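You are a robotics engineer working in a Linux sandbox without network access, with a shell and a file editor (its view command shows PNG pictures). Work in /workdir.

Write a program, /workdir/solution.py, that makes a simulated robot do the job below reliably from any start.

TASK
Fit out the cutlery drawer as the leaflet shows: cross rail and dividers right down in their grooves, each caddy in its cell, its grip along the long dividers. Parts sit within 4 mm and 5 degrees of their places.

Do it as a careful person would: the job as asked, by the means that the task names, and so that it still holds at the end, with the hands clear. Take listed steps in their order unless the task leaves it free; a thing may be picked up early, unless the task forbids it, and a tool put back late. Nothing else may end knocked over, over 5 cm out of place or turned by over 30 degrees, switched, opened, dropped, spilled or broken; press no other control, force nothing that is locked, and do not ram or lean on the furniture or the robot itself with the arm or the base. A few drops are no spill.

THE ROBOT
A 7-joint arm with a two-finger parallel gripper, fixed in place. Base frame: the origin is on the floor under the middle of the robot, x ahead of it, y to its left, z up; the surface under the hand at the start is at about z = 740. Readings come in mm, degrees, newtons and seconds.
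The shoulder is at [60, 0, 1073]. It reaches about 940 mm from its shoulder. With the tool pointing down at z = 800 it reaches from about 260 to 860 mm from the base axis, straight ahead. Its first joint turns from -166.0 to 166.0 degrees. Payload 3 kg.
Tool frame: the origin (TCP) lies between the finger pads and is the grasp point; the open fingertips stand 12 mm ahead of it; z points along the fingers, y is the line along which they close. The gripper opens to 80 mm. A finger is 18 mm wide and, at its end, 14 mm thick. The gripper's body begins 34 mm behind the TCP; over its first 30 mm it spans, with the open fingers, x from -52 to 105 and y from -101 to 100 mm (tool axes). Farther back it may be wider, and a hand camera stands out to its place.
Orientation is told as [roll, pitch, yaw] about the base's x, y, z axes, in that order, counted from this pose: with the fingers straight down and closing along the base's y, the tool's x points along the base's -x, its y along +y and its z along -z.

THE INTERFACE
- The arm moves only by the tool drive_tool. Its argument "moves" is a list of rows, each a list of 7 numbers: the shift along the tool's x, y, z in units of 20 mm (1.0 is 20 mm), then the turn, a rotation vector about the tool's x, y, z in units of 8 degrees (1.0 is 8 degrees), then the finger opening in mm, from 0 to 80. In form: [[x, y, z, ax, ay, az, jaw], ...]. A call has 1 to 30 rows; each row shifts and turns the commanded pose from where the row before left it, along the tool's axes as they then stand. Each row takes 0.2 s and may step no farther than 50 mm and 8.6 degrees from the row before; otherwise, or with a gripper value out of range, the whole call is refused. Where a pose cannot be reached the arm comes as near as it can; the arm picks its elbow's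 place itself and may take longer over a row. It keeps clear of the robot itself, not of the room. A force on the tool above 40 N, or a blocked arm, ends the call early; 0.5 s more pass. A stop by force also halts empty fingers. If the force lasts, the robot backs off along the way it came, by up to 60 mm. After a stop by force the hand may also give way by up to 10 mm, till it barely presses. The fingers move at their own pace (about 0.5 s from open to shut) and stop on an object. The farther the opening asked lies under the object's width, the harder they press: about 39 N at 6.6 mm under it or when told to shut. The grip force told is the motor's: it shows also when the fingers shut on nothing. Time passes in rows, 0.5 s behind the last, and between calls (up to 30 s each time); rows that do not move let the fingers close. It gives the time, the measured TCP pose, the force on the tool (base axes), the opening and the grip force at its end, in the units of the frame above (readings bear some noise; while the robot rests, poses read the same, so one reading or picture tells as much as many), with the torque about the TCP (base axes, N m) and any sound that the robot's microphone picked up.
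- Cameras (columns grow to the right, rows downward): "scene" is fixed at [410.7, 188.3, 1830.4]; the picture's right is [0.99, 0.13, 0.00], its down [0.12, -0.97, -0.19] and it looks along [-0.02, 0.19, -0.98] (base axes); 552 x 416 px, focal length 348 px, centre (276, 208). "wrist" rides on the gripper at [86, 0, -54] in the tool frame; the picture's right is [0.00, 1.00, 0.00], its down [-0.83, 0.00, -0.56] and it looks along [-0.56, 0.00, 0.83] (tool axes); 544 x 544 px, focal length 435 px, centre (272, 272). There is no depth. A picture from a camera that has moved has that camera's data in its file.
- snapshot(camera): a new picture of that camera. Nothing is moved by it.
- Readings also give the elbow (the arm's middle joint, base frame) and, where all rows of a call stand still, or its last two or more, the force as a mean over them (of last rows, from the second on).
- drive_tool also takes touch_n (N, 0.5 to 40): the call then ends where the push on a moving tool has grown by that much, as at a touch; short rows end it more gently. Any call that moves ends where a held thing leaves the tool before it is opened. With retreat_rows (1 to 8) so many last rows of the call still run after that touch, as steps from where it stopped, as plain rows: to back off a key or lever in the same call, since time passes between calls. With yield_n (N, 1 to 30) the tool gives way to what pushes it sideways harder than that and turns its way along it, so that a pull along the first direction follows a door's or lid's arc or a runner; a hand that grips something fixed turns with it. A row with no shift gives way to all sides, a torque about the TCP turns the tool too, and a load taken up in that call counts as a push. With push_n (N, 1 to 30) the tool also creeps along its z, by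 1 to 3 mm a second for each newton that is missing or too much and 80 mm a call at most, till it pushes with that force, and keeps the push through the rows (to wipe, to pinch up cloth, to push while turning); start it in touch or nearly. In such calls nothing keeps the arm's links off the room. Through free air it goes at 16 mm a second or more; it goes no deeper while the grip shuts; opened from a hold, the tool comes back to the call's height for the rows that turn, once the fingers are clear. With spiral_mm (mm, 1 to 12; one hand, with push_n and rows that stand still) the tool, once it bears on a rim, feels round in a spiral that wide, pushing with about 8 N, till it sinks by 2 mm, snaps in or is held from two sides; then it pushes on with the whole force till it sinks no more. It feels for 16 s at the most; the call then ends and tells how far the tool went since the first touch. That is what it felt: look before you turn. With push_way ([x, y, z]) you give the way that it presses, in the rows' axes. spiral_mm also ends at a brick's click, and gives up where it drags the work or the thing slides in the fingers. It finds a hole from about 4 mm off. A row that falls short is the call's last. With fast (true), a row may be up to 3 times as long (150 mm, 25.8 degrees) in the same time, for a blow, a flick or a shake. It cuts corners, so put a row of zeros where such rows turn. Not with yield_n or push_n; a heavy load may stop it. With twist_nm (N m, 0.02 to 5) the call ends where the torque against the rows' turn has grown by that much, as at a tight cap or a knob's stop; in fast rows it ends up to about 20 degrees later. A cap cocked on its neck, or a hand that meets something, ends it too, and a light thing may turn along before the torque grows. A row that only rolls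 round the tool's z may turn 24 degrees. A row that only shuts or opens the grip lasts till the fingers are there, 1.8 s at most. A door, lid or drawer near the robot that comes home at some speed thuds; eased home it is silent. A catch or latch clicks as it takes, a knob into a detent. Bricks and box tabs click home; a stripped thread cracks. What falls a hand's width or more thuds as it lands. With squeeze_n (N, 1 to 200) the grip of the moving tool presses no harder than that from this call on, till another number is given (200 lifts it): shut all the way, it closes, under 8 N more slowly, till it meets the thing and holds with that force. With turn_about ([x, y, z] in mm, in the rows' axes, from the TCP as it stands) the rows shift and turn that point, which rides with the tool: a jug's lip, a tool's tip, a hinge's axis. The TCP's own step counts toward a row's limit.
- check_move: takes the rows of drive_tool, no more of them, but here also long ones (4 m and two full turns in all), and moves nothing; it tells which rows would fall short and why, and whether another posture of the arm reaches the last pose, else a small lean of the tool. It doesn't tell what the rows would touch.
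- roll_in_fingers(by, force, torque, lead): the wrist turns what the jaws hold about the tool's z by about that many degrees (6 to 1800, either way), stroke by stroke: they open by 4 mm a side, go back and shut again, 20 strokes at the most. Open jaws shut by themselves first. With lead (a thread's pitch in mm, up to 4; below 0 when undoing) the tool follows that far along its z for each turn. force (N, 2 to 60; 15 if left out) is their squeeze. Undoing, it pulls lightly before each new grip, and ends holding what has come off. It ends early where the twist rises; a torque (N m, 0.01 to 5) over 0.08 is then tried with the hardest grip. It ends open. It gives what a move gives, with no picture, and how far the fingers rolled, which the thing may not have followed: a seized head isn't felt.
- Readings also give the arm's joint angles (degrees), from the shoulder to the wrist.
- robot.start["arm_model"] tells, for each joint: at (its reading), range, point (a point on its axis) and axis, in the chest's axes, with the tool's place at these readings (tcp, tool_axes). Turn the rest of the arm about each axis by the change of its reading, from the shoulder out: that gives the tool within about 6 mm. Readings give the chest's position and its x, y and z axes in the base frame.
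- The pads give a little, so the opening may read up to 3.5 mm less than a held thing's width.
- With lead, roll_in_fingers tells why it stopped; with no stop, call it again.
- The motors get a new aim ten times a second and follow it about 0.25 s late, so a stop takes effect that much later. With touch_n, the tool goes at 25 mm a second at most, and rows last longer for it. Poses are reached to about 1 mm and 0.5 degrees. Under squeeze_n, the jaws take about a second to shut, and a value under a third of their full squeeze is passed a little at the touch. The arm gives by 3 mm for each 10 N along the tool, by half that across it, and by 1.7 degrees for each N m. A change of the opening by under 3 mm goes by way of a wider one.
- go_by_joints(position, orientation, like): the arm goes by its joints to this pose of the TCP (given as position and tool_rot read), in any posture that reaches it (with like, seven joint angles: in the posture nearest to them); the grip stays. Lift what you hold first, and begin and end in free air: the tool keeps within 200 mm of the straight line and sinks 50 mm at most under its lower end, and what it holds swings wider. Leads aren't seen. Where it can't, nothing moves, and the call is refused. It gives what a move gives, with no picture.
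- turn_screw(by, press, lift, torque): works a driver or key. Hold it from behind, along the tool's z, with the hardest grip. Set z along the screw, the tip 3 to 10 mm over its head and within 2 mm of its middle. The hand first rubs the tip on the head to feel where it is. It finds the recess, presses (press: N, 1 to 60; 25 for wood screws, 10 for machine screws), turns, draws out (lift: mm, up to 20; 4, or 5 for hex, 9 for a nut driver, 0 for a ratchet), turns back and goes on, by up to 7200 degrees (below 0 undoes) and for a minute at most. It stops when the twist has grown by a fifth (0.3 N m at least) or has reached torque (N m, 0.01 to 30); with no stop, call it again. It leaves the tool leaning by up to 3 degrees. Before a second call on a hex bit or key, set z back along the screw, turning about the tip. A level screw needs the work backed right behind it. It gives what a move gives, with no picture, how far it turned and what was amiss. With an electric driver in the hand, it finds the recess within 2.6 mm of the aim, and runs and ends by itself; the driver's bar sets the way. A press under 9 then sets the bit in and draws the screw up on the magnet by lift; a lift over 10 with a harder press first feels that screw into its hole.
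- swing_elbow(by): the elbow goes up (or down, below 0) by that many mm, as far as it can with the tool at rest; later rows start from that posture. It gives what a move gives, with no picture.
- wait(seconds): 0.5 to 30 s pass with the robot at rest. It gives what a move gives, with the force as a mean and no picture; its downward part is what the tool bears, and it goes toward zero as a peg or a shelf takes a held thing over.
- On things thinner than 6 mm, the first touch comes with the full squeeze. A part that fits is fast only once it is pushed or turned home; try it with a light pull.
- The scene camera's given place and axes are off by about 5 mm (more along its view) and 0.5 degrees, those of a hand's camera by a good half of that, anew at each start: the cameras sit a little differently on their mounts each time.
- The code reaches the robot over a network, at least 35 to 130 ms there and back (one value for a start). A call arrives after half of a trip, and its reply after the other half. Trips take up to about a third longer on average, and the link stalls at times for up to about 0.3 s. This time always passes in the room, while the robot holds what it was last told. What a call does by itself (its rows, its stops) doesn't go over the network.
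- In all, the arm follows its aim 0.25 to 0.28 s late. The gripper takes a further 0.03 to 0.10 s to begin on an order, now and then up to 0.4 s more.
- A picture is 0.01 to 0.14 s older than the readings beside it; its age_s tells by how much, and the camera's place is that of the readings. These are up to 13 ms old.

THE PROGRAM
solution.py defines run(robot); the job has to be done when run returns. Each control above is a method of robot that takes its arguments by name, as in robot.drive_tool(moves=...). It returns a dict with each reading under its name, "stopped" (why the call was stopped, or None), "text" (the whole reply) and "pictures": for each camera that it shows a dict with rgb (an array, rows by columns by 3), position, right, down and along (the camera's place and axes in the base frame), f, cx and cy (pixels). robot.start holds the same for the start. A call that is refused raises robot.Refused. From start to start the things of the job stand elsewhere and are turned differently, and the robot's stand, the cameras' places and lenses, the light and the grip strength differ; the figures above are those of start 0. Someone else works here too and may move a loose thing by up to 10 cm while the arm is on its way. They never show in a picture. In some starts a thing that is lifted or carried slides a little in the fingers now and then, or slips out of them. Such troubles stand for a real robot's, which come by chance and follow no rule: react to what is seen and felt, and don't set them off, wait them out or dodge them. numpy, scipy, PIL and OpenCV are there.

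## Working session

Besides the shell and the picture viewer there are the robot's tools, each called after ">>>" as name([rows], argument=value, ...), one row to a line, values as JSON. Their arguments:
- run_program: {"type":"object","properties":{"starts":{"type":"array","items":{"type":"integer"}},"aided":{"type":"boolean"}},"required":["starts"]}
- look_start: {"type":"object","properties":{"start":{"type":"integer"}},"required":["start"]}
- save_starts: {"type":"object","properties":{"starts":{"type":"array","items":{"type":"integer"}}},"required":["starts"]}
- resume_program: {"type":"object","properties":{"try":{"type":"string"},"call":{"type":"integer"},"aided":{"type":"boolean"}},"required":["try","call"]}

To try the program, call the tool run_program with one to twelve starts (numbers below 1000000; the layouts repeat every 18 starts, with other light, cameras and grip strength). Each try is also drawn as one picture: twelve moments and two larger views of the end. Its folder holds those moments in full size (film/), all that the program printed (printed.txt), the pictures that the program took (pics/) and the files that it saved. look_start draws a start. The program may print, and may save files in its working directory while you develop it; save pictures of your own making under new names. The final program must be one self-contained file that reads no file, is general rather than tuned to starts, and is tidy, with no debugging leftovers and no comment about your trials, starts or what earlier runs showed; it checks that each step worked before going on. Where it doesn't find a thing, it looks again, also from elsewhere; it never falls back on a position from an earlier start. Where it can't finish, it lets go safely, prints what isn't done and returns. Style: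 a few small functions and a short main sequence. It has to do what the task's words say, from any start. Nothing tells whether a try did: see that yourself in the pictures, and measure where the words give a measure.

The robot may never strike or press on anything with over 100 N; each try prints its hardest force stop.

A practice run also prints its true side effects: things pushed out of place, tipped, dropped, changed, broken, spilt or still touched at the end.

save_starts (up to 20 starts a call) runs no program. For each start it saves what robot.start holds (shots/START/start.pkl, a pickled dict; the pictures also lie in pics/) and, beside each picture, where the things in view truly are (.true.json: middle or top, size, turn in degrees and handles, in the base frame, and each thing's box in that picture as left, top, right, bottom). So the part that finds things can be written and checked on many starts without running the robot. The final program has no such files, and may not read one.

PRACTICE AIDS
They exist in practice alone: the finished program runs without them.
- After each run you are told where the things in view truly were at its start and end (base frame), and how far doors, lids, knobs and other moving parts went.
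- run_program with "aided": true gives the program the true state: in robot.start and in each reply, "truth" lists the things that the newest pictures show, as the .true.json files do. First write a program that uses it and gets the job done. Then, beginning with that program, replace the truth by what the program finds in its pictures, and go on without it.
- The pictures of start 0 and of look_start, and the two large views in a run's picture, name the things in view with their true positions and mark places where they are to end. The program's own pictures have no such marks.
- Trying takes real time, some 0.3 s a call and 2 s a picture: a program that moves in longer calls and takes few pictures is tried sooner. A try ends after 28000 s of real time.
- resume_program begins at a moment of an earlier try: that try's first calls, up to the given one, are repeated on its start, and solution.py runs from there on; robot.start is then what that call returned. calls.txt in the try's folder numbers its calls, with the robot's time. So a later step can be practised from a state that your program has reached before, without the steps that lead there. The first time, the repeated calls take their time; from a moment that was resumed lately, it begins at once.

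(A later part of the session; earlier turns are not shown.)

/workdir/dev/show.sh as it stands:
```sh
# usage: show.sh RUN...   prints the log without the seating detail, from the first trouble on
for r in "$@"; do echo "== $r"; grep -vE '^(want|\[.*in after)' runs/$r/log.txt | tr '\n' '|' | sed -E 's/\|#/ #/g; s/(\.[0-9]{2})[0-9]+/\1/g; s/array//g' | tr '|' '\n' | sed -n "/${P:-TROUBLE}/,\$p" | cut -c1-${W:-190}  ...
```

```bash
cd /workdir; for r in $(ls -t runs | head -2); do P=seek N=120 W=110 sh dev/show.sh $r | grep -vE '^(PART|drawer|grip|set down)' | sed -E 's/\[[^]]*\] (\[[^ ]* *[^ ]+ [^ ]+ [^ ]+)[^]]*\]?$/\1/'; done; cat /tmp/awry1.txt
```

```text
== 038_start33
seek long divider [] [('cr', 'wo', 94, 39, ([174. , 525.9, 773.3]), 0), ('lo', 'wo', 95, 52, ([136.9, 559.5, 7
close 1 0.91 [136.8 559.5 773.8] 0.0 moved [-0.1 0.2 0.5 0.1 0.1 -0. ]
turn 8 0.0 89.99 [-126.4 39. 145.7 70.
wall [ 0. -10.4 0.2 -0.1 -0.1 0.2] [ 0.4 -0.3 -0.1 -0. 0. 0. ] #10 #11 #12
close 3 0.51 [303.3 517.8 885.5] 89.63 moved [ 0. -3.5 0.4 -2.7 -0.3 -0.8] #13 #14
seek long divider ['wood'] [('lo', 'wo', 91, 45, ([303.2, 518.2, 885.5]), 90), ('cr', 'wo', 84, 43, ([173.8, 5
close 3 0.92 [303.1 518.4 884.8] 89.89 moved [ 0.8 -0.3 -0.1 0.1 -0.1 -0.1]
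turn 50 76.48 10.00 [-113.7 118.7 65.8 84.9
close 3 0.88 [389.1 556.7 806.3] 90.49 moved [ 1.9 1. 0.7 0.5 -1.1 0.1]
turn 50 29.93 58.50 [-126.4 -11. 145.7 -68.6
flat 0.68 [-2.2 -0.4 0.2 -0. -0. 0.2]
wall [ 5.4 -0.7 -9.3 0.1 0.1 -0.1] [-0. -0.7 -0.5 -0. -0.1 0. ] #25 #26 #27
close 3 0.91 [304.8 516.7 885.9] 90.01 moved [ 0.5 -0.8 -0. -0.6 -0. -0.4]
turn 50 78.05 10.00 [-113.7 118.7 65.8 84.9
close 3 0.85 [381.8 557.8 806.3] 93.79 moved [-5.8 2.4 -0.5 3.8 -0.4 -0.1]
turn 50 20.43 68.50 [-126.4 -11. 145.7 -68.6
flat 0.86 [-2.2 -1.2 -0. -3.3 -0. -0.1]
wall [-4.3 1.5 -9.4 0.2 -0.1 0.2] [-0.3 -0.1 -0.4 -0. -0.1 -0.1] #32 #33 #34
close 3 0.65 [307.7 515.9 885.6] 90.76 moved [ 0.5 1.7 1.4 -0.9 -0.8 -1. ] #35 #36
seek long divider ['wood'] [('lo', 'wo', 87, 38, ([309. , 514.5, 885.2]), 90), ('cr', 'wo', 85, 36, ([173.7, 5
close 3 0.91 [308.6 514.5 885.2] 90.00 moved [-0. 0.1 -0.3 0.8 0. 0. ]
turn 50 79.93 10.00 [-78.3 83.3 65.8 -84.9
close 3 0.92 [388.4 555.2 806.2] 92.19 moved [ 0.5 -1.6 -2.1 -2.2 0.5 -0. ]
turn 50 10.20 81.5 [-126.4 -11. 145.7 -68.6
flat 0.78 [2.2 1.6 0.2 1.6 0. 0.3]
wall [ 1.4 0.9 9.5 -0.2 -0. -0. ] [-0.5 -1.1 0.1 0. -0. 0. ] #47 #48 #49
close 3 0.93 [303.6 517.5 885.1] 90.02 moved [-0.3 -1.6 -0.2 0.5 -0. -1.4]
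turn 50 77.07 10.00 [-113.7 118.7 65.8 84.9
close 3 0.81 [386.6 556.9 806.6] 92.73 moved [-1.2 2.3 0.5 2.7 0.4 0.1]
turn 50 20.11 68.50 [-126.4 -11. 145.7 -68.6
flat 0.84 [-0.8 -1.9 -0.1 -2.5 0. 0.1]
wall [-3.1 0.3 -8.2 0.1 -0.1 -0.2] [ 0.2 0. -1. 0. 0. 0. ] #54 #55 #56
close 3 0.92 [302.8 516.4 885.5] 90.06 moved [ 0.1 -1.6 -1.7 0.2 -0.1 -1.2]
turn 50 67.29 20.00 [-113.7 118.7 65.8 84.9
close 3 0.89 [387.7 556.4 806.2] 91.37 moved [-0. 1.3 1. 1.4 0.1 0.1]
turn 50 29.90 58.50 [-126.4 -11. 145.7 -68.6
flat 0.7 [-0.8 0. 0.6 0. 0. 0. ]
wall [ 6.2 -0.2 -8.8 -0. 0.2 -0. ] [ 0.3 -0.1 -1. -0. 0. 0. ] #61 #62 #63
close 3 0.84 [304.9 517.1 885.6] 90.09 moved [ 0.3 -1.2 0.3 -1.2 -0.1 -0.6]
turn 8 30.16 60.00 [ 0. -154. 84.5
close 1 0.9 [278.1 307.4 849.3] 0.0 moved [ 0.3 -0.3 0. 0. 0. 0.1]
turn 8 0.0 1.90e-06 [ 0. -154. 84.5
close 1 0.94 [277.8 307.2 849.3] 8.53e-07 moved [ 0.3 -0.7 0. 0. 0. -0.2]
turn 8 8.53e-07 1.90e-06 [ 0. -154. 84.5
== 038_start29
seek long divider [] [('cr', 'wo', 88, 40, ([197.4, 708.9, 774.6]), 0), ('lo', 'wo', 86, 51, ([163. , 745.2, 7
close 1 0.83 [162.8 744.6 774.9] 0.0 moved [-0.6 -0.3 0.5 -0.1 0. -0. ]
turn 8 0.0 89.99 [-126.4 39. 145.7 70.
wall [ 0.6 -10. 0.3 -0.3 0.2 0. ] [ 1.1 -0.2 -1.1 -0. -0.1 -0.1] #13 #14 #15
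close 3 0.86 [293.9 654.4 886.2] 89.96 moved [ 0.5 -0.1 -0.8 0.7 -0.1 0.4]
turn 50 88.09 1.20e-06 [ -78.3 83.3 65.8
close 3 0.91 [377.2 696. 807. ] 90.80 moved [-2.4 0.7 -1.2 0.8 0.4 -0. ]
turn 50 20.05 68.50 [-126.4 -11. 145.7 -68.6
flat 0.64 [-1.3 -0.2 0.8 -0.2 -0. -0.1]
wall [ 3.1 -1.5 -9.5 0.2 0. 0.2] [ 0.6 -0.5 -0.7 -0. -0.1 -0. ] #20 #21 #22
close 3 0.49 [294.4 651.2 886.2] 89.58 moved [-0.6 2.5 -1.3 0.8 0.4 -0.9] #23 #24
seek long divider ['wood'] [('lo', 'wo', 81, 34, ([296.1, 650.8, 886.3]), 90), ('lo', 'wo', 62, 36, ([205.8, 6
close 3 0.9 [296. 650.4 886.7] 90.02 moved [ 0.4 0.2 -0.4 0.1 -0. -0.1]
turn 50 80.01 10.00 [-113.7 118.7 65.8 84.9
close 3 0.78 [372.5 696.4 807. ] 93.45 moved [-2.6 1.8 0.6 3.5 0.2 -0. ]
turn 50 10.59 78.5 [-126.4 -11. 145.7 -68.6
flat 0.66 [-0.8 -0.9 0.7 -1.2 -0. 0.1]
wall [ 2.6 0.4 -9.6 -0. 0.2 0. ] [ 0.1 -0.6 -1.3 -0.1 -0.1 0.1] #35 #36 #37
close 3 0.89 [292.2 651.7 886.4] 90.05 moved [-0.2 -0.6 -2.4 -1.8 -0.1 -0.6]
turn 50 87.89 1.47e-06 [-113.7 118.7 65.8 84.9
close 3 0.77 [374.6 696.9 808.9] 105.35 moved [-0.5 8.8 1.1 15.4 0.6 -0.3]
TROUBLE the long divider is out of reach #41 #42 #43
seek long divider [] [('cr', 'wo', 87, 41, ([197.3, 708.8, 774.7]), 0), ('lo', 'wo', 81, 51, ([128.7, 781.6, 7
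close 1 0.83 [128.6 781.2 774.9] 1.20e-06 moved [-0.4 -0.2 0.1 0.1 -0. 0. ]
turn 8 1.20e-06 89.99 [-126.4 39. 145.7 68.6
wall [ 0.2 -10.6 0. -0. -0.1 0.2] [ 0.5 -0.7 -0.5 -0.1 -0.1 -0. ] #45 #46 #47
close 3 0.85 [294.5 654.9 886.4] 89.95 moved [-0.2 0.1 -1.5 -0.4 0.1 0.4]
turn 50 88.12 1.47e-06 [-78.3 83.3 65.8 -84.9
close 3 0.85 [372.4 696.9 814.9] 89.71 moved [-2.9 -8. -0. 0.3 0.9 -0.1]
turn 50 9.93 78.5 [-126.4 39. 145.7 68.6
flat 0.74 [ 2.1 0.8 -0.8 -0.5 -0. 0.3]
wall [ 0.6 0.1 -10. -0. 0.1 0.2] [-0.1 -0.1 -0.6 0. -0. -0. ] #52 #53 #54
close 3 0.49 [294.7 651.5 885.8] 90.57 moved [-0.6 -2.1 0.8 -0.1 -0.6 0.9] #55 #56
seek long divider ['wood'] [('lo', 'wo', 83, 39, ([296.2, 650.3, 886. ]), 89), ('cr', 'wo', 78, 39, ([196.7, 7
close 3 0.83 [296.3 650.5 886.1] 89.93 moved [-0. 0.1 -0.3 0.1 0. 0. ]
turn 8 89.93 1.70e-06 [ -0. -154. 84.5
close 1 0.91 [270.8 445.5 850.4] 0.0 moved [-2.4 -0.8 0. 0. 0. -0.3]
turn 8 0.0 1.70e-06 [ -0. -154. 84.5
close 1 0.86 [271.7 444.6 850.4] 8.53e-07 moved [-1.1 -0.8 0. 0. 0. 0.1]
turn 8 8.53e-07 1.70e-06 [ -0. -154. 84.5
close 1 0.9 [272.5 443.6 850.4] 1.20e-06 moved [ 0.2 -1. 0. 0. 0. 0.2]
turn 8 1.20e-06 1.70e-06 [ -0. -154. 84.5
```

```bash
cd /workdir; ls; wc -l src/*.py; cat dev/build.sh; tail -20 /tmp/awry1.txt; echo; tail -5 /tmp/awry0.txt; ps aux | grep python | head
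```

```text
dev
pics
runs
shots
solution.py
src
src_v1
src_v2
src_v3
src_v4
src_v5
start0
tools_view.py
  310 src/a_vision.py
  164 src/b_arm.py
  166 src/c_find.py
   86 src/c_seat.py
  123 src/d_grips.py
  440 src/e_job.py
 1289 total
cd /workdir; cat src/*.py $(for f in "$@"; do echo dev/$f.py; done) dev/trail.py > solution.py; python3 -c "import solution"; date

115 037_start36#15 lo MISS [([1, -154, 110], 0)] FALSE []
116 037_start36#25 lo MISS [([1, -155, 110], 0)] FALSE []
117 037_start36#33 lo MISS [([-80, -236, -736], 90)] FALSE []
118 037_start36#49 lo MISS [([-183, -215, 10], 91), ([-80, -236, -736], 90)] FALSE [([-191, -137, 28], 91, 0.22)]
119 missed 14 false 24 time 16.790589677185572
agent     8982  0.0  0.0   4320  2680 ?        S    04:03   0:00 grep python
```

```bash
cd /workdir; cat src/a_vision.py src/b_arm.py
```

```text
"""Fit out the cutlery drawer: cross rail, long dividers, short dividers, caddies.

Every thing is a set of boxes whose edges are matched against the pictures.
Poses are 4x4 matrices in the base frame; units are mm, degrees and newtons.
"""
import contextlib
import functools
import itertools

import cv2
import numpy as np
from scipy import fft
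from scipy.spatial.transform import Rotation


# ---------------------------------------------------------------- poses

def pose(xyz=(0, 0, 0), yaw=0, pitch=0, roll=0):
    T = np.eye(4)
    T[:3, :3] = Rotation.from_euler("xyz", [roll, pitch, yaw], degrees=True).as_matrix()
    T[:3, 3] = xyz
    return T


def motion(v):
    """The pose(s) given by a shift and a rotation vector, six numbers each."""
    v = np.asarray(v, float)
    T = np.tile(np.eye(4), v.shape[:-1] + (1, 1))
    T[..., :3, :3] = Rotation.from_rotvec(v[..., 3:], degrees=True).as_matrix()
    T[..., :3, 3] = v[..., :3]
    return T


def offset(A, B):
    """The shift and rotation vector that take pose A to pose B, in A's axes."""
    T = inv(A) @ B
    return np.r_[T[:3, 3], Rotation.from_matrix(T[:3, :3]).as_rotvec(degrees=True)]


def apply(T, points):
    return np.swapaxes(T[..., :3, :3] @ np.swapaxes(points, -1, -2) + T[..., :3, 3:], -1, -2)


def heading(T):
    return np.degrees(np.arctan2(T[1, 0], T[0, 0]))


def tilt(T):
    return np.degrees(np.arccos(np.clip(T[..., 2, 2], -1, 1)))


def raised(T, dz):
    return pose((0, 0, dz)) @ T


inv = np.linalg.inv
norm = np.linalg.norm
HALF_TURN = pose(yaw=180)
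UPSIDE_DOWN = pose((0, 0, 50), roll=180)


# ---------------------------------------------------------------- shapes

class Shape:
    """Boxes (x0, x1, y0, y1, z0, z1), and points along the edges of their union.

    Levels are the heights of its tops, ignore tells the edges that don't show
    while it stands, and seams are heights where the real thing is smooth.
    """

    def __init__(self, name, boxes, levels=(), ignore=None, seams=()):
        self.name, self.levels = name, levels
        self.boxes = np.sort(np.array(boxes, float).reshape(-1, 3, 2)).transpose(0, 2, 1)
        self.low, self.high = self.boxes[:, 0].min(0), self.boxes[:, 1].max(0)
        samples = []
        for (lo, hi), axis, i, j in itertools.product(self.boxes, range(3), (0, 1), (0, 1)):
            count = max(3, int((hi - lo)[axis] / 3))
            for t in (np.arange(count) + 0.5) / count:
                samples.append([lo + (hi - lo) * np.roll([t, i, j], axis), np.eye(3)[axis]])
        points, along = np.array(samples).transpose(1, 0, 2)
        filled = sum(self.contains(points + i * np.roll(along, 1, 1) + j * np.roll(along, 2, 1))
                     for i in (-0.05, 0.05) for j in (-0.05, 0.05))
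        keep = (filled % 2 == 1) & ~np.isin(points[:, 2], seams) & ~(ignore(*points.T) if ignore else np.False_)
        self.points, self.along = points[keep], along[keep]
        self.centre, self.radius = (self.low + self.high) / 2, norm(self.high - self.low) / 2
        self.whole = Shape(name, boxes, levels, seams=seams) if ignore else self

    def contains(self, points):
        p = points[:, None]
        return ((p > self.boxes[:, 0]) & (p < self.boxes[:, 1])).all(2).any(1)

    def hides(self, points, eye):
        """Which points are hidden from the eye by this shape, all in the shape's frame."""
        ray = (eye - points).T / norm(eye - points, axis=1) + 1e-9
        a, b = (np.ascontiguousarray(self.boxes.transpose(1, 2, 0))[..., None] - points.T.copy()[:, None]) / ray[:, None]
        return (np.maximum(a, b).min(0) - np.minimum(a, b).max(0).clip(0) > 0.3).any(0)


PITCH, RAIL_Y, SHORT_Y, CELL_Y = 66, 68, -40, 103     # the drawer's grid; its front is at -y
FLOOR, RIM, PANEL, BOARD = 8.5, 61.8, 84.5, 9         # heights over the table


def spans(end, gaps):
    """The stretches of -end..end that are left between 9 mm gaps."""
    return np.r_[-end, np.add.outer(gaps, [-4.5, 4.5]).ravel(), end].reshape(-1, 2)


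def drawer_boxes():
    boxes = [(-140, 140, -146, 146, 0, FLOOR), (-147, 147, -164, -146, 0, PANEL)]
    for s in (-1, 1):
        boxes += [(132 * s, 140 * s, -146, 146, FLOOR, RIM), (-140, 140, 138 * s, 146 * s, FLOOR, RIM)]
        boxes += [(*x, 134.2 * s, 139 * s, FLOOR, RIM) for x in spans(132, [-PITCH, 0, PITCH])]
        boxes += [(128.2 * s, 133 * s, *y, FLOOR, RIM) for y in spans(138, [SHORT_Y, RAIL_Y])]
    return boxes


# A part's x runs along its length (a caddy's: along its grip); its origin is the middle of its foot.
DRAWER = Shape("drawer", drawer_boxes(), (RIM, PANEL, FLOOR), lambda x, y, z: z < 3)
RAIL = Shape("cross rail", [(-131.2, 131.2, -4, 4, 0, 24.7)]
             + [(*x, -4, 4, 24.7, 50) for x in spans(131.2, [-PITCH, 0, PITCH])], (50,),
             lambda x, y, z: z < 17)
LONG = Shape("long divider", [(-137.2, 137.2, -2, 2, 25.5, 50), (-137.2, SHORT_Y - 4.5, -4, 4, 0, 50),
                              (SHORT_Y - 4.5, SHORT_Y + 4.5, -2, 2, 0, 50),
                              (SHORT_Y + 4.5, RAIL_Y - 4.7, -4, 4, 0, 50),
                              (RAIL_Y - 4.7, RAIL_Y + 4.7, -4, 4, 25.5, 50),
                              (RAIL_Y + 4.7, 137.2, -4, 4, 0, 50)], (50,), lambda x, y, z: z < 17)
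SHORT = Shape("short divider", [(-30.2, 30.2, -4, 4, 0, 50)], (50,), lambda x, y, z: z < 17)
CADDY = Shape("caddy", [(-27.4, 27.4, -25.4, 25.4, 2, 8), (-26, 26, -2, 2, 8, 52)]
              + [(-29.4, 29.4, 25.4 * s, 27.4 * s, 20, 34) for s in (-1, 1)]
              + [(27.4 * s, 29.4 * s, -27.4, 27.4, 20, 34) for s in (-1, 1)]
              + [(26 * s, 27.4 * s, -25.4, 25.4, 8, 20) for s in (-1, 1)]
              + [(-27.4, 27.4, 24 * s, 25.4 * s, 8, 20) for s in (-1, 1)], (34, 52),
              lambda x, y, z: (z > 2) & (z < 22) | (abs(x) > 22) & (abs(y) > 20), seams=(8, 20))


class Thing:
    def __init__(self, shape, T, colour=None):
        self.shape, self.T, self.colour = shape, T, colour

    def middle(self):
        return apply(self.T, self.shape.centre[None])[0]

    def lowest(self):
        return apply(self.T, self.shape.whole.points)[:, 2].min()

    def touches(self, other):
        return norm(self.middle() - other.middle()) < self.shape.radius + other.shape.radius and any(
            a.shape.contains(apply(inv(a.T) @ b.T, b.shape.whole.points)).any() for a, b in ((self, other), (other, self)))


# ---------------------------------------------------------------- pictures

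def edge_field(image):
    """Edge strength (0 to 1) with the doubled angle of the edge's normal, as complex numbers."""
    gx, gy = (cv2.Sobel(image, cv2.CV_32F, *d, scale=1 / 8) for d in ((1, 0), (0, 1)))
    field = ((gx + 1j * gy) ** 2).sum(2)
    return field / (abs(field) + 0.15 ** 2)


def blurred(field, sigma):
    return cv2.GaussianBlur(field.real.copy(), (0, 0), sigma) + 1j * cv2.GaussianBlur(field.imag.copy(), (0, 0), sigma)


def sample(image, uv):
    uv = (uv - 0.5).astype(np.float32)
    return cv2.remap(image, uv[..., 0], uv[..., 1], cv2.INTER_CUBIC, borderMode=cv2.BORDER_REPLICATE)


class View:
    """A picture, its camera, the camera's error on its mount, and what rides in front of it."""

    def __init__(self, picture, mount=np.eye(4), riders=()):
        self.rgb = np.asarray(picture["rgb"], np.float32)
        self.image = cv2.GaussianBlur(np.sqrt(self.rgb * (100 / self.rgb.mean()) + 4), (0, 0), 0.7)
        self.f, self.centre = picture["f"], np.array([picture["cx"], picture["cy"]])
        self.stated = pose(picture["position"])
        self.stated[:3, :3] = Rotation.from_matrix(
            np.array([picture["right"], picture["down"], picture["along"]]).T).as_matrix()
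        self.T, self.riders = self.stated @ mount, list(riders)
        self.field = edge_field(self.image)
        self.blurred = functools.cache(functools.partial(blurred, self.field))
        self.redness = 2 * np.log(self.image[..., 0] / self.image[..., 1])

    def project(self, points, camera=None):
        p = apply(inv(self.T if camera is None else camera), points)
        return p[..., :2] / p[..., 2:].clip(1) * self.f + self.centre

    def pixels(self, points):
        """Rows and columns of points; -1 or the picture's size for those outside it."""
        u, v = np.moveaxis(np.floor(self.project(points)).astype(int).clip(-1, self.rgb.shape[1::-1]), -1, 0)
        return v, u

    def sees(self, points, things=()):
        uv = self.project(points)
        seen = ((uv > 5) & (uv < np.array(self.rgb.shape[1::-1]) - 5)).all(1)
        for thing in [*self.riders, *things]:
            local = apply(inv(thing.T), np.vstack([points[seen], self.T[:3, 3]]))
            seen[seen] = ~thing.shape.hides(local[:-1], local[-1])
        return seen

    def edges_of(self, thing, others=()):
        """The thing's edge points that are in plain view, and a second point 1 mm along each edge."""
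        a, b = thing.shape.points, thing.shape.points + thing.shape.along
        length = norm(self.project(apply(thing.T, b)) - self.project(apply(thing.T, a)), axis=1)
        scale = self.f / norm(apply(thing.T, a) - self.T[:3, 3], axis=1)
        seen = self.sees(apply(thing.T, a), [thing, *others]) & (length > 0.25 * scale)
        return a[seen], b[seen]

    def trace(self, thing, others, reach):
        """Seeks the picture's edges within reach pixels of the thing's: points, pixels, normals, weights."""
        a, b = self.edges_of(thing, others)
        if not len(a):
            return a, np.zeros((0, 2)), np.zeros((0, 2)), np.zeros(0)
        uv = self.project(apply(thing.T, a))
        along = self.project(apply(thing.T, b)) - uv
        along /= norm(along, axis=1)[:, None]
        normal = along[:, ::-1] * [-1, 1]
        steps = np.arange(-reach - 1, reach + 1.1, 0.5)
        line = uv[:, None] + steps[:, None] * normal[:, None]
        profile = sum(sample(self.image, line + k * along[:, None]) for k in (-1.5, 0, 1.5)) / 3
        slope = norm(profile[:, 2:] - profile[:, :-2], axis=2)
        before, here, after, steps = slope[:, :-2], slope[:, 1:-1], slope[:, 2:], steps[2:-2]
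        peaks = here * (here > before) * (here >= after) * (here > 0.12)
        best = np.arange(len(a)), (peaks * np.exp(-(steps / reach) ** 2)).argmax(1)
        shift = steps[best[1]] + ((after - before) / (8 * here - 4 * before - 4 * after).clip(1e-6))[best].clip(-1, 1)
        return a, uv + shift[:, None] * normal, normal, (peaks[best] / 0.5).clip(0, 1)


# ---------------------------------------------------------------- matching

def scan(views, shape, foot, centre, radius, cell=1.5, count=6):
    """The likeliest level poses of a shape that stands at height foot within radius of centre."""
    size = fft.next_fast_len(int(2 * (radius + norm(shape.high[:2])) / cell))
    axis = (np.arange(size) - size // 2) * cell
    xy = np.stack(np.meshgrid(axis, axis), -1)
    layers = []
    for level in shape.levels:
        plane = np.dstack([xy + centre[:2], np.full((size, size), foot + level)])
        field, shown = 0, 0
        for view in views:
            seen = view.sees(plane[::4, ::4].reshape(-1, 3)).reshape(plane[::4, ::4].shape[:2])
            seen = seen.repeat(4, 0).repeat(4, 1)[:size, :size]
            field, shown = field + seen * edge_field(sample(view.image, view.project(plane))), shown + seen
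        on_level = (abs(shape.points[:, 2] - level) < 0.1) & (shape.along[:, 2] == 0)
        layers.append((fft.fft2((field / shown.clip(1)).astype(np.complex64)),
                       shape.points[on_level, :2] @ [1, 1j], shape.along[on_level, :2] @ [1j, -1]))
    best, best_yaw = np.zeros((size, size)), np.zeros((size, size))
    for yaw in np.arange(0, 360 if shape is DRAWER else 180, min(5, np.degrees(1.5 * cell / shape.high[0]))):
        turn, spectrum = np.exp(1j * np.radians(yaw)), 0
        for field, points, normals in layers:
            template, at = np.zeros((size, size), np.complex64), np.round(points * turn / cell)
            np.add.at(template, (at.imag.astype(int), at.real.astype(int)), (normals * turn) ** 2)
            spectrum = spectrum + field * fft.fft2(template).conj()
        score = fft.ifft2(spectrum).real
        best_yaw[score > best] = yaw
        best = np.maximum(best, score)
    peak = (best == cv2.dilate(best, np.ones((7, 7)))) & (best > 0) & (norm(xy, axis=2) < radius)
    order = np.argsort(-best[peak])[:count]
    return [pose((*(p + centre[:2]), foot), yaw) for p, yaw in zip(xy[peak][order], best_yaw[peak][order])]


def wander(views, thing, spread, others=(), blurs=(4, 3, 2, 1.5, 1, 1)):
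    """Random search for a better pose, within about spread (mm, degrees) of the thing's."""
    rng, spread = np.random.default_rng(0), np.array(spread, float)
    pivot = pose((0, 0, thing.shape.levels[0]))
    for blur in blurs:
        steps = rng.normal(size=(500, 6)) * spread
        steps[0] = 0
        poses, score = thing.T @ pivot @ motion(steps) @ inv(pivot), np.zeros(len(steps))
        for view in views:
            a, b = view.edges_of(thing, others)
            a, b = a[::len(a) // 150 + 1], b[::len(a) // 150 + 1]
            uv = view.project(apply(poses, a))
            along = (view.project(apply(poses, b)) - uv) @ [1, 1j]
            u, v = (uv.astype(int).clip(0, np.array(view.rgb.shape[1::-1]) - 1)).transpose(2, 0, 1)
            score -= (view.blurred(blur)[v, u] * along.conj() / along).real.sum(1)
        order = np.argsort(-score)
        thing.T, spread = poses[order[0]], 0.4 * spread + 0.4 * steps[order[:15]].std(0)


def fit(views, thing, spread, others=(), reaches=(4, 3, 2, 2), mount_spread=None):
    """Least-squares fit of the thing's pose, and with mount_spread also of the camera's mount.

    Returns the share of the thing's visible edges that the pictures bear out.
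    """
    start = thing.T
    spread = np.r_[spread, mount_spread or [1e-6] * 6]
    free = np.flatnonzero(spread > 1e-5)
    for reach in reaches:
        traces = [view.trace(thing, others, reach) for view in views]
        weight = np.concatenate([trace[3] for trace in traces])
        if len(weight) < 12:
            return 0

        def misses(x):
            T, shift = thing.T @ motion(x[:6]), motion(x[6:])
            return np.concatenate([((view.project(apply(T, points), view.T @ shift) - uv) * normal).sum(1)
                                   for view, (points, uv, normal, _) in zip(views, traces)])

        x, miss = np.zeros(12), misses(np.zeros(12))
        J = np.array([(misses(0.01 * np.eye(12)[k]) - miss) / 0.01 for k in free]).T
        drift = np.r_[offset(start, thing.T), offset(views[0].stated, views[0].T)][free]
        for _ in range(6):
            w = weight / (1 + ((miss + J @ x[free]) / (reach / 4)) ** 2)
            x[free] = -np.linalg.solve(J.T * w @ J + np.diag(spread[free] ** -2.0),
                                       J.T * w @ miss + drift / spread[free] ** 2)
        thing.T = thing.T @ motion(x[:6])
        for view in views:
            view.T = view.T @ motion(x[6:])
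    return np.mean((abs(miss + J @ x[free]) < 0.9) * np.sqrt(weight))


# ---------------------------------------------------------------- the arm
# The hand's frame lies at the TCP and stands upright when the fingers point down:
# the wrist camera sits at its -x and looks towards its +x.

SHOULDER, TABLE = np.array([60, 0, 1073]), 740
TOOL_AXES = np.array([-1, 1, -1, -1, 1, -1])
CAMERA = pose((-86.4, 0, 54.4), yaw=90, roll=145.84)
FINGER = Shape("finger", [(-11, 11, -1, 20, -13, 10), (-13, 13, 2, 32, 10, 45)])


class Trouble(Exception):
    """A step did not work."""


class Hopeless(Exception):
    """Trying again won't help."""


def bearing(point):
    return np.degrees(np.arctan2(point[1] - SHOULDER[1], point[0] - SHOULDER[0]))


def lean(H):
    """The rotation vector by which a hand pose leans from the upright."""
    return np.degrees(np.array([-H[1, 2], H[0, 2], 0]) / np.sinc(tilt(H) / 180))


def twist(H):
    """How far a hand pose is turned about its own axis from the middle of the wrist's range."""
    return (heading(motion([0, 0, 0, *-lean(H)]) @ H) - bearing(H[:3, 3]) + 135) % 360 - 180


def reachable(H, slack=0):
    up = H[:3, 2]
    arm = H[:3, 3] + 207 * up - SHOULDER
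    return (225 < np.hypot(arm @ up, norm(np.cross(arm, up)) - 88) < 706 + slack
            and norm((H[:3, 3] - SHOULDER)[:2]) > 250 and abs(twist(H)) < 156 + slack)


def between(A, B, step, turn=8.3):
    """Hand poses on the way from A to B, at most step mm and turn degrees apart."""
    a, b = (np.r_[H[:3, 3], lean(H), twist(H) + bearing(H[:3, 3]) + 45] for H in (A, B))
    count = int(max(norm((b - a)[:3]) / step, (norm((b - a)[3:6]) + abs(b - a)[6]) / turn)) + 1
    return [motion(v[:6]) @ pose(yaw=v[6]) for v in np.linspace(a, b, count + 1)[1:]]


def fingers(H, jaw, shape=FINGER):
    return [Thing(shape, H @ pose(yaw=turn) @ pose((0, jaw / 2, 0))) for turn in (0, 180)]


class Arm:
    """Hand poses are told as the wrist camera has them; the pose readings are put right to match."""

    def __init__(self, robot):
        self.robot, self.jaw, self.mount, self.gaps = robot, 80, np.eye(4), [np.zeros(6)]
        self.note(robot.start)
        self.aim = self.home = self.H

    def note(self, reading):
        self.told = pose(reading["position"], *reading["tool_rot"][::-1])
        gap = np.median(self.gaps, 0)
        self.H = pose(self.told[:3, 3]) @ motion(gap) @ pose(-self.told[:3, 3]) @ self.told
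        self.wrench = np.array([reading.get("mean force", reading["ft_force"]), reading["wrist_torque"]])
        self.width, self.stopped = reading["gripper_width"], reading["stopped"]

    def rows(self, path, rest=0):
        rows = [offset(a, b) * TOOL_AXES / [20, 20, 20, 8, 8, 8] for a, b in zip([self.aim, *path], path)]
        return [[*map(float, row), float(self.jaw)] for row in rows + [np.zeros(6)] * rest]

    def can_follow(self, poses):
        path = [H for A, B in zip([self.aim, *poses], poses) for H in between(A, B, 400, 40)]
        return "would fall short" not in self.robot.check_move(moves=self.rows(path[:30]))

    def drive(self, path, rest=2, **options):
        """Leads the aim through a list of hand poses and rests; False if the robot stopped early."""
        rows = self.rows(path, rest)
        for first in range(0, len(rows), 30):
            self.note(self.robot.drive_tool(moves=rows[first:first + 30], **options))
            if self.stopped:
                self.aim = self.H
                return False
        self.aim = [self.aim, *path][-1]
        return True

    def move(self, H, step=45, **options):
        self.aim = self.H
        return self.drive(between(self.H, H, step), **options)

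    def go(self, H, exact=False, step=45):
        """Moves through free air."""
        for _ in range(4):
            if not self.move(H, step):
                raise Trouble(f"the arm was stopped: {self.stopped}")
            miss = offset(self.H, H)
            if norm(miss[:3]) < (0.9 if exact else 8) and norm(miss[3:]) < (0.45 if exact else 3):
                return
        if norm(miss[:3]) > 8 or norm(miss[3:]) > 3:
            raise Trouble("the arm can't reach its aim")

    def set_jaw(self, jaw):
        self.jaw = jaw
        self.drive([], rest=3)

    def snap(self):
        view = View(self.robot.snapshot(camera="wrist")["pictures"]["wrist"], self.mount)
        view.hand = view.stated @ inv(CAMERA)
        view.riders = fingers(view.hand, self.width)
        self.gaps.append(offset(pose(self.told[:3, 3]), view.hand @ inv(self.told) @ pose(self.told[:3, 3])))
        return view

    def look(self, point, distance, turn, slope):
        """A picture of a point from that far, heading turn degrees off the arm's own way and slope degrees down."""
        changes = sorted(itertools.product(range(-120, 121, 10), range(-40, 31, 5)), key=lambda way: abs(way[0]) / 3 + abs(way[1]))
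        poses = (pose(point, bearing(point) + turn + more, pitch=max(35, slope + steeper) - 55.8)
                 @ pose(-distance * CAMERA[:3, 2] - CAMERA[:3, 3]) for more, steeper in changes)
        H = next(filter(reachable, poses), self.H)
        self.go(H)
        return self.snap()


# ---------------------------------------------------------------- finding things

def drawer_guesses(arm):
    """Poses that the scene camera suggests for the drawer, from pictures with the arm in different places."""
    ahead = bearing(arm.home[:3, 3])
    for side in (0, -50, 50, -25):
        if side:
            arm.move(pose(SHOULDER, ahead + side) @ pose((400, 0, 80), 45))
        scene = View(arm.robot.snapshot(camera="scene")["pictures"]["scene"])
        guesses = scan([scene], DRAWER, TABLE, SHOULDER, 900, cell=4, count=2)
        yield from (T for T in guesses if norm((T[:3, 3] - SHOULDER)[:2]) > 350 and abs(bearing(T[:3, 3]) - ahead) < 55)


def examine(arm, guess, placed):
    """The drawer, if it is near a guessed pose. The same pictures tell how the wrist camera sits on its mount."""
    middle = guess[:3, 3] + [0, 0, RIM / 2]
    views = [arm.look(middle, 400, 0, 85)]
    found = []
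    for turn in (np.eye(4), HALF_TURN):
        drawer = Thing(DRAWER, guess @ turn)
        wander(views, drawer, [10, 10, 4, 0, 0, 1.5], blurs=(8, 6, 4, 3, 2, 1.5))
        inside = [Thing(part.shape, drawer.T @ part.T) for part in placed]
        found.append((fit(views, drawer, [5, 5, 5, 0, 0, 2], inside), drawer, inside))
    quality, drawer, inside = max(found, key=lambda option: option[0])
    print('drawer', [round(float(f[0]), 2) for f in found])
    if quality > 0.55:
        views += [arm.look(middle, *spot) for spot in ((330, -80, 65), (330, 0, 58), (330, 90, 60), (360, 175, 70))]
        quality = fit(views, drawer, [9, 9, 9, 0, 0, 3], inside, reaches=(12, 8, 6, 4, 3, 2, 2),
                      mount_spread=[3, 3, 3, 0.3, 0.3, 0.3])
    if quality <= 0.55:
        raise Trouble("this isn't the drawer")
    drawer.redness = redness(views, drawer)
    arm.mount = inv(views[0].stated) @ views[0].T
    print('drawer', quality, drawer.T[:3, 3], heading(drawer.T), 'mount', offset(np.eye(4), arm.mount))
    return drawer


def find_drawer(arm, placed, guesses):
    for guess in itertools.chain(guesses, drawer_guesses(arm)):
        with contextlib.suppress(Trouble):
            return examine(arm, guess, placed)
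    raise Trouble("the drawer isn't found")
```

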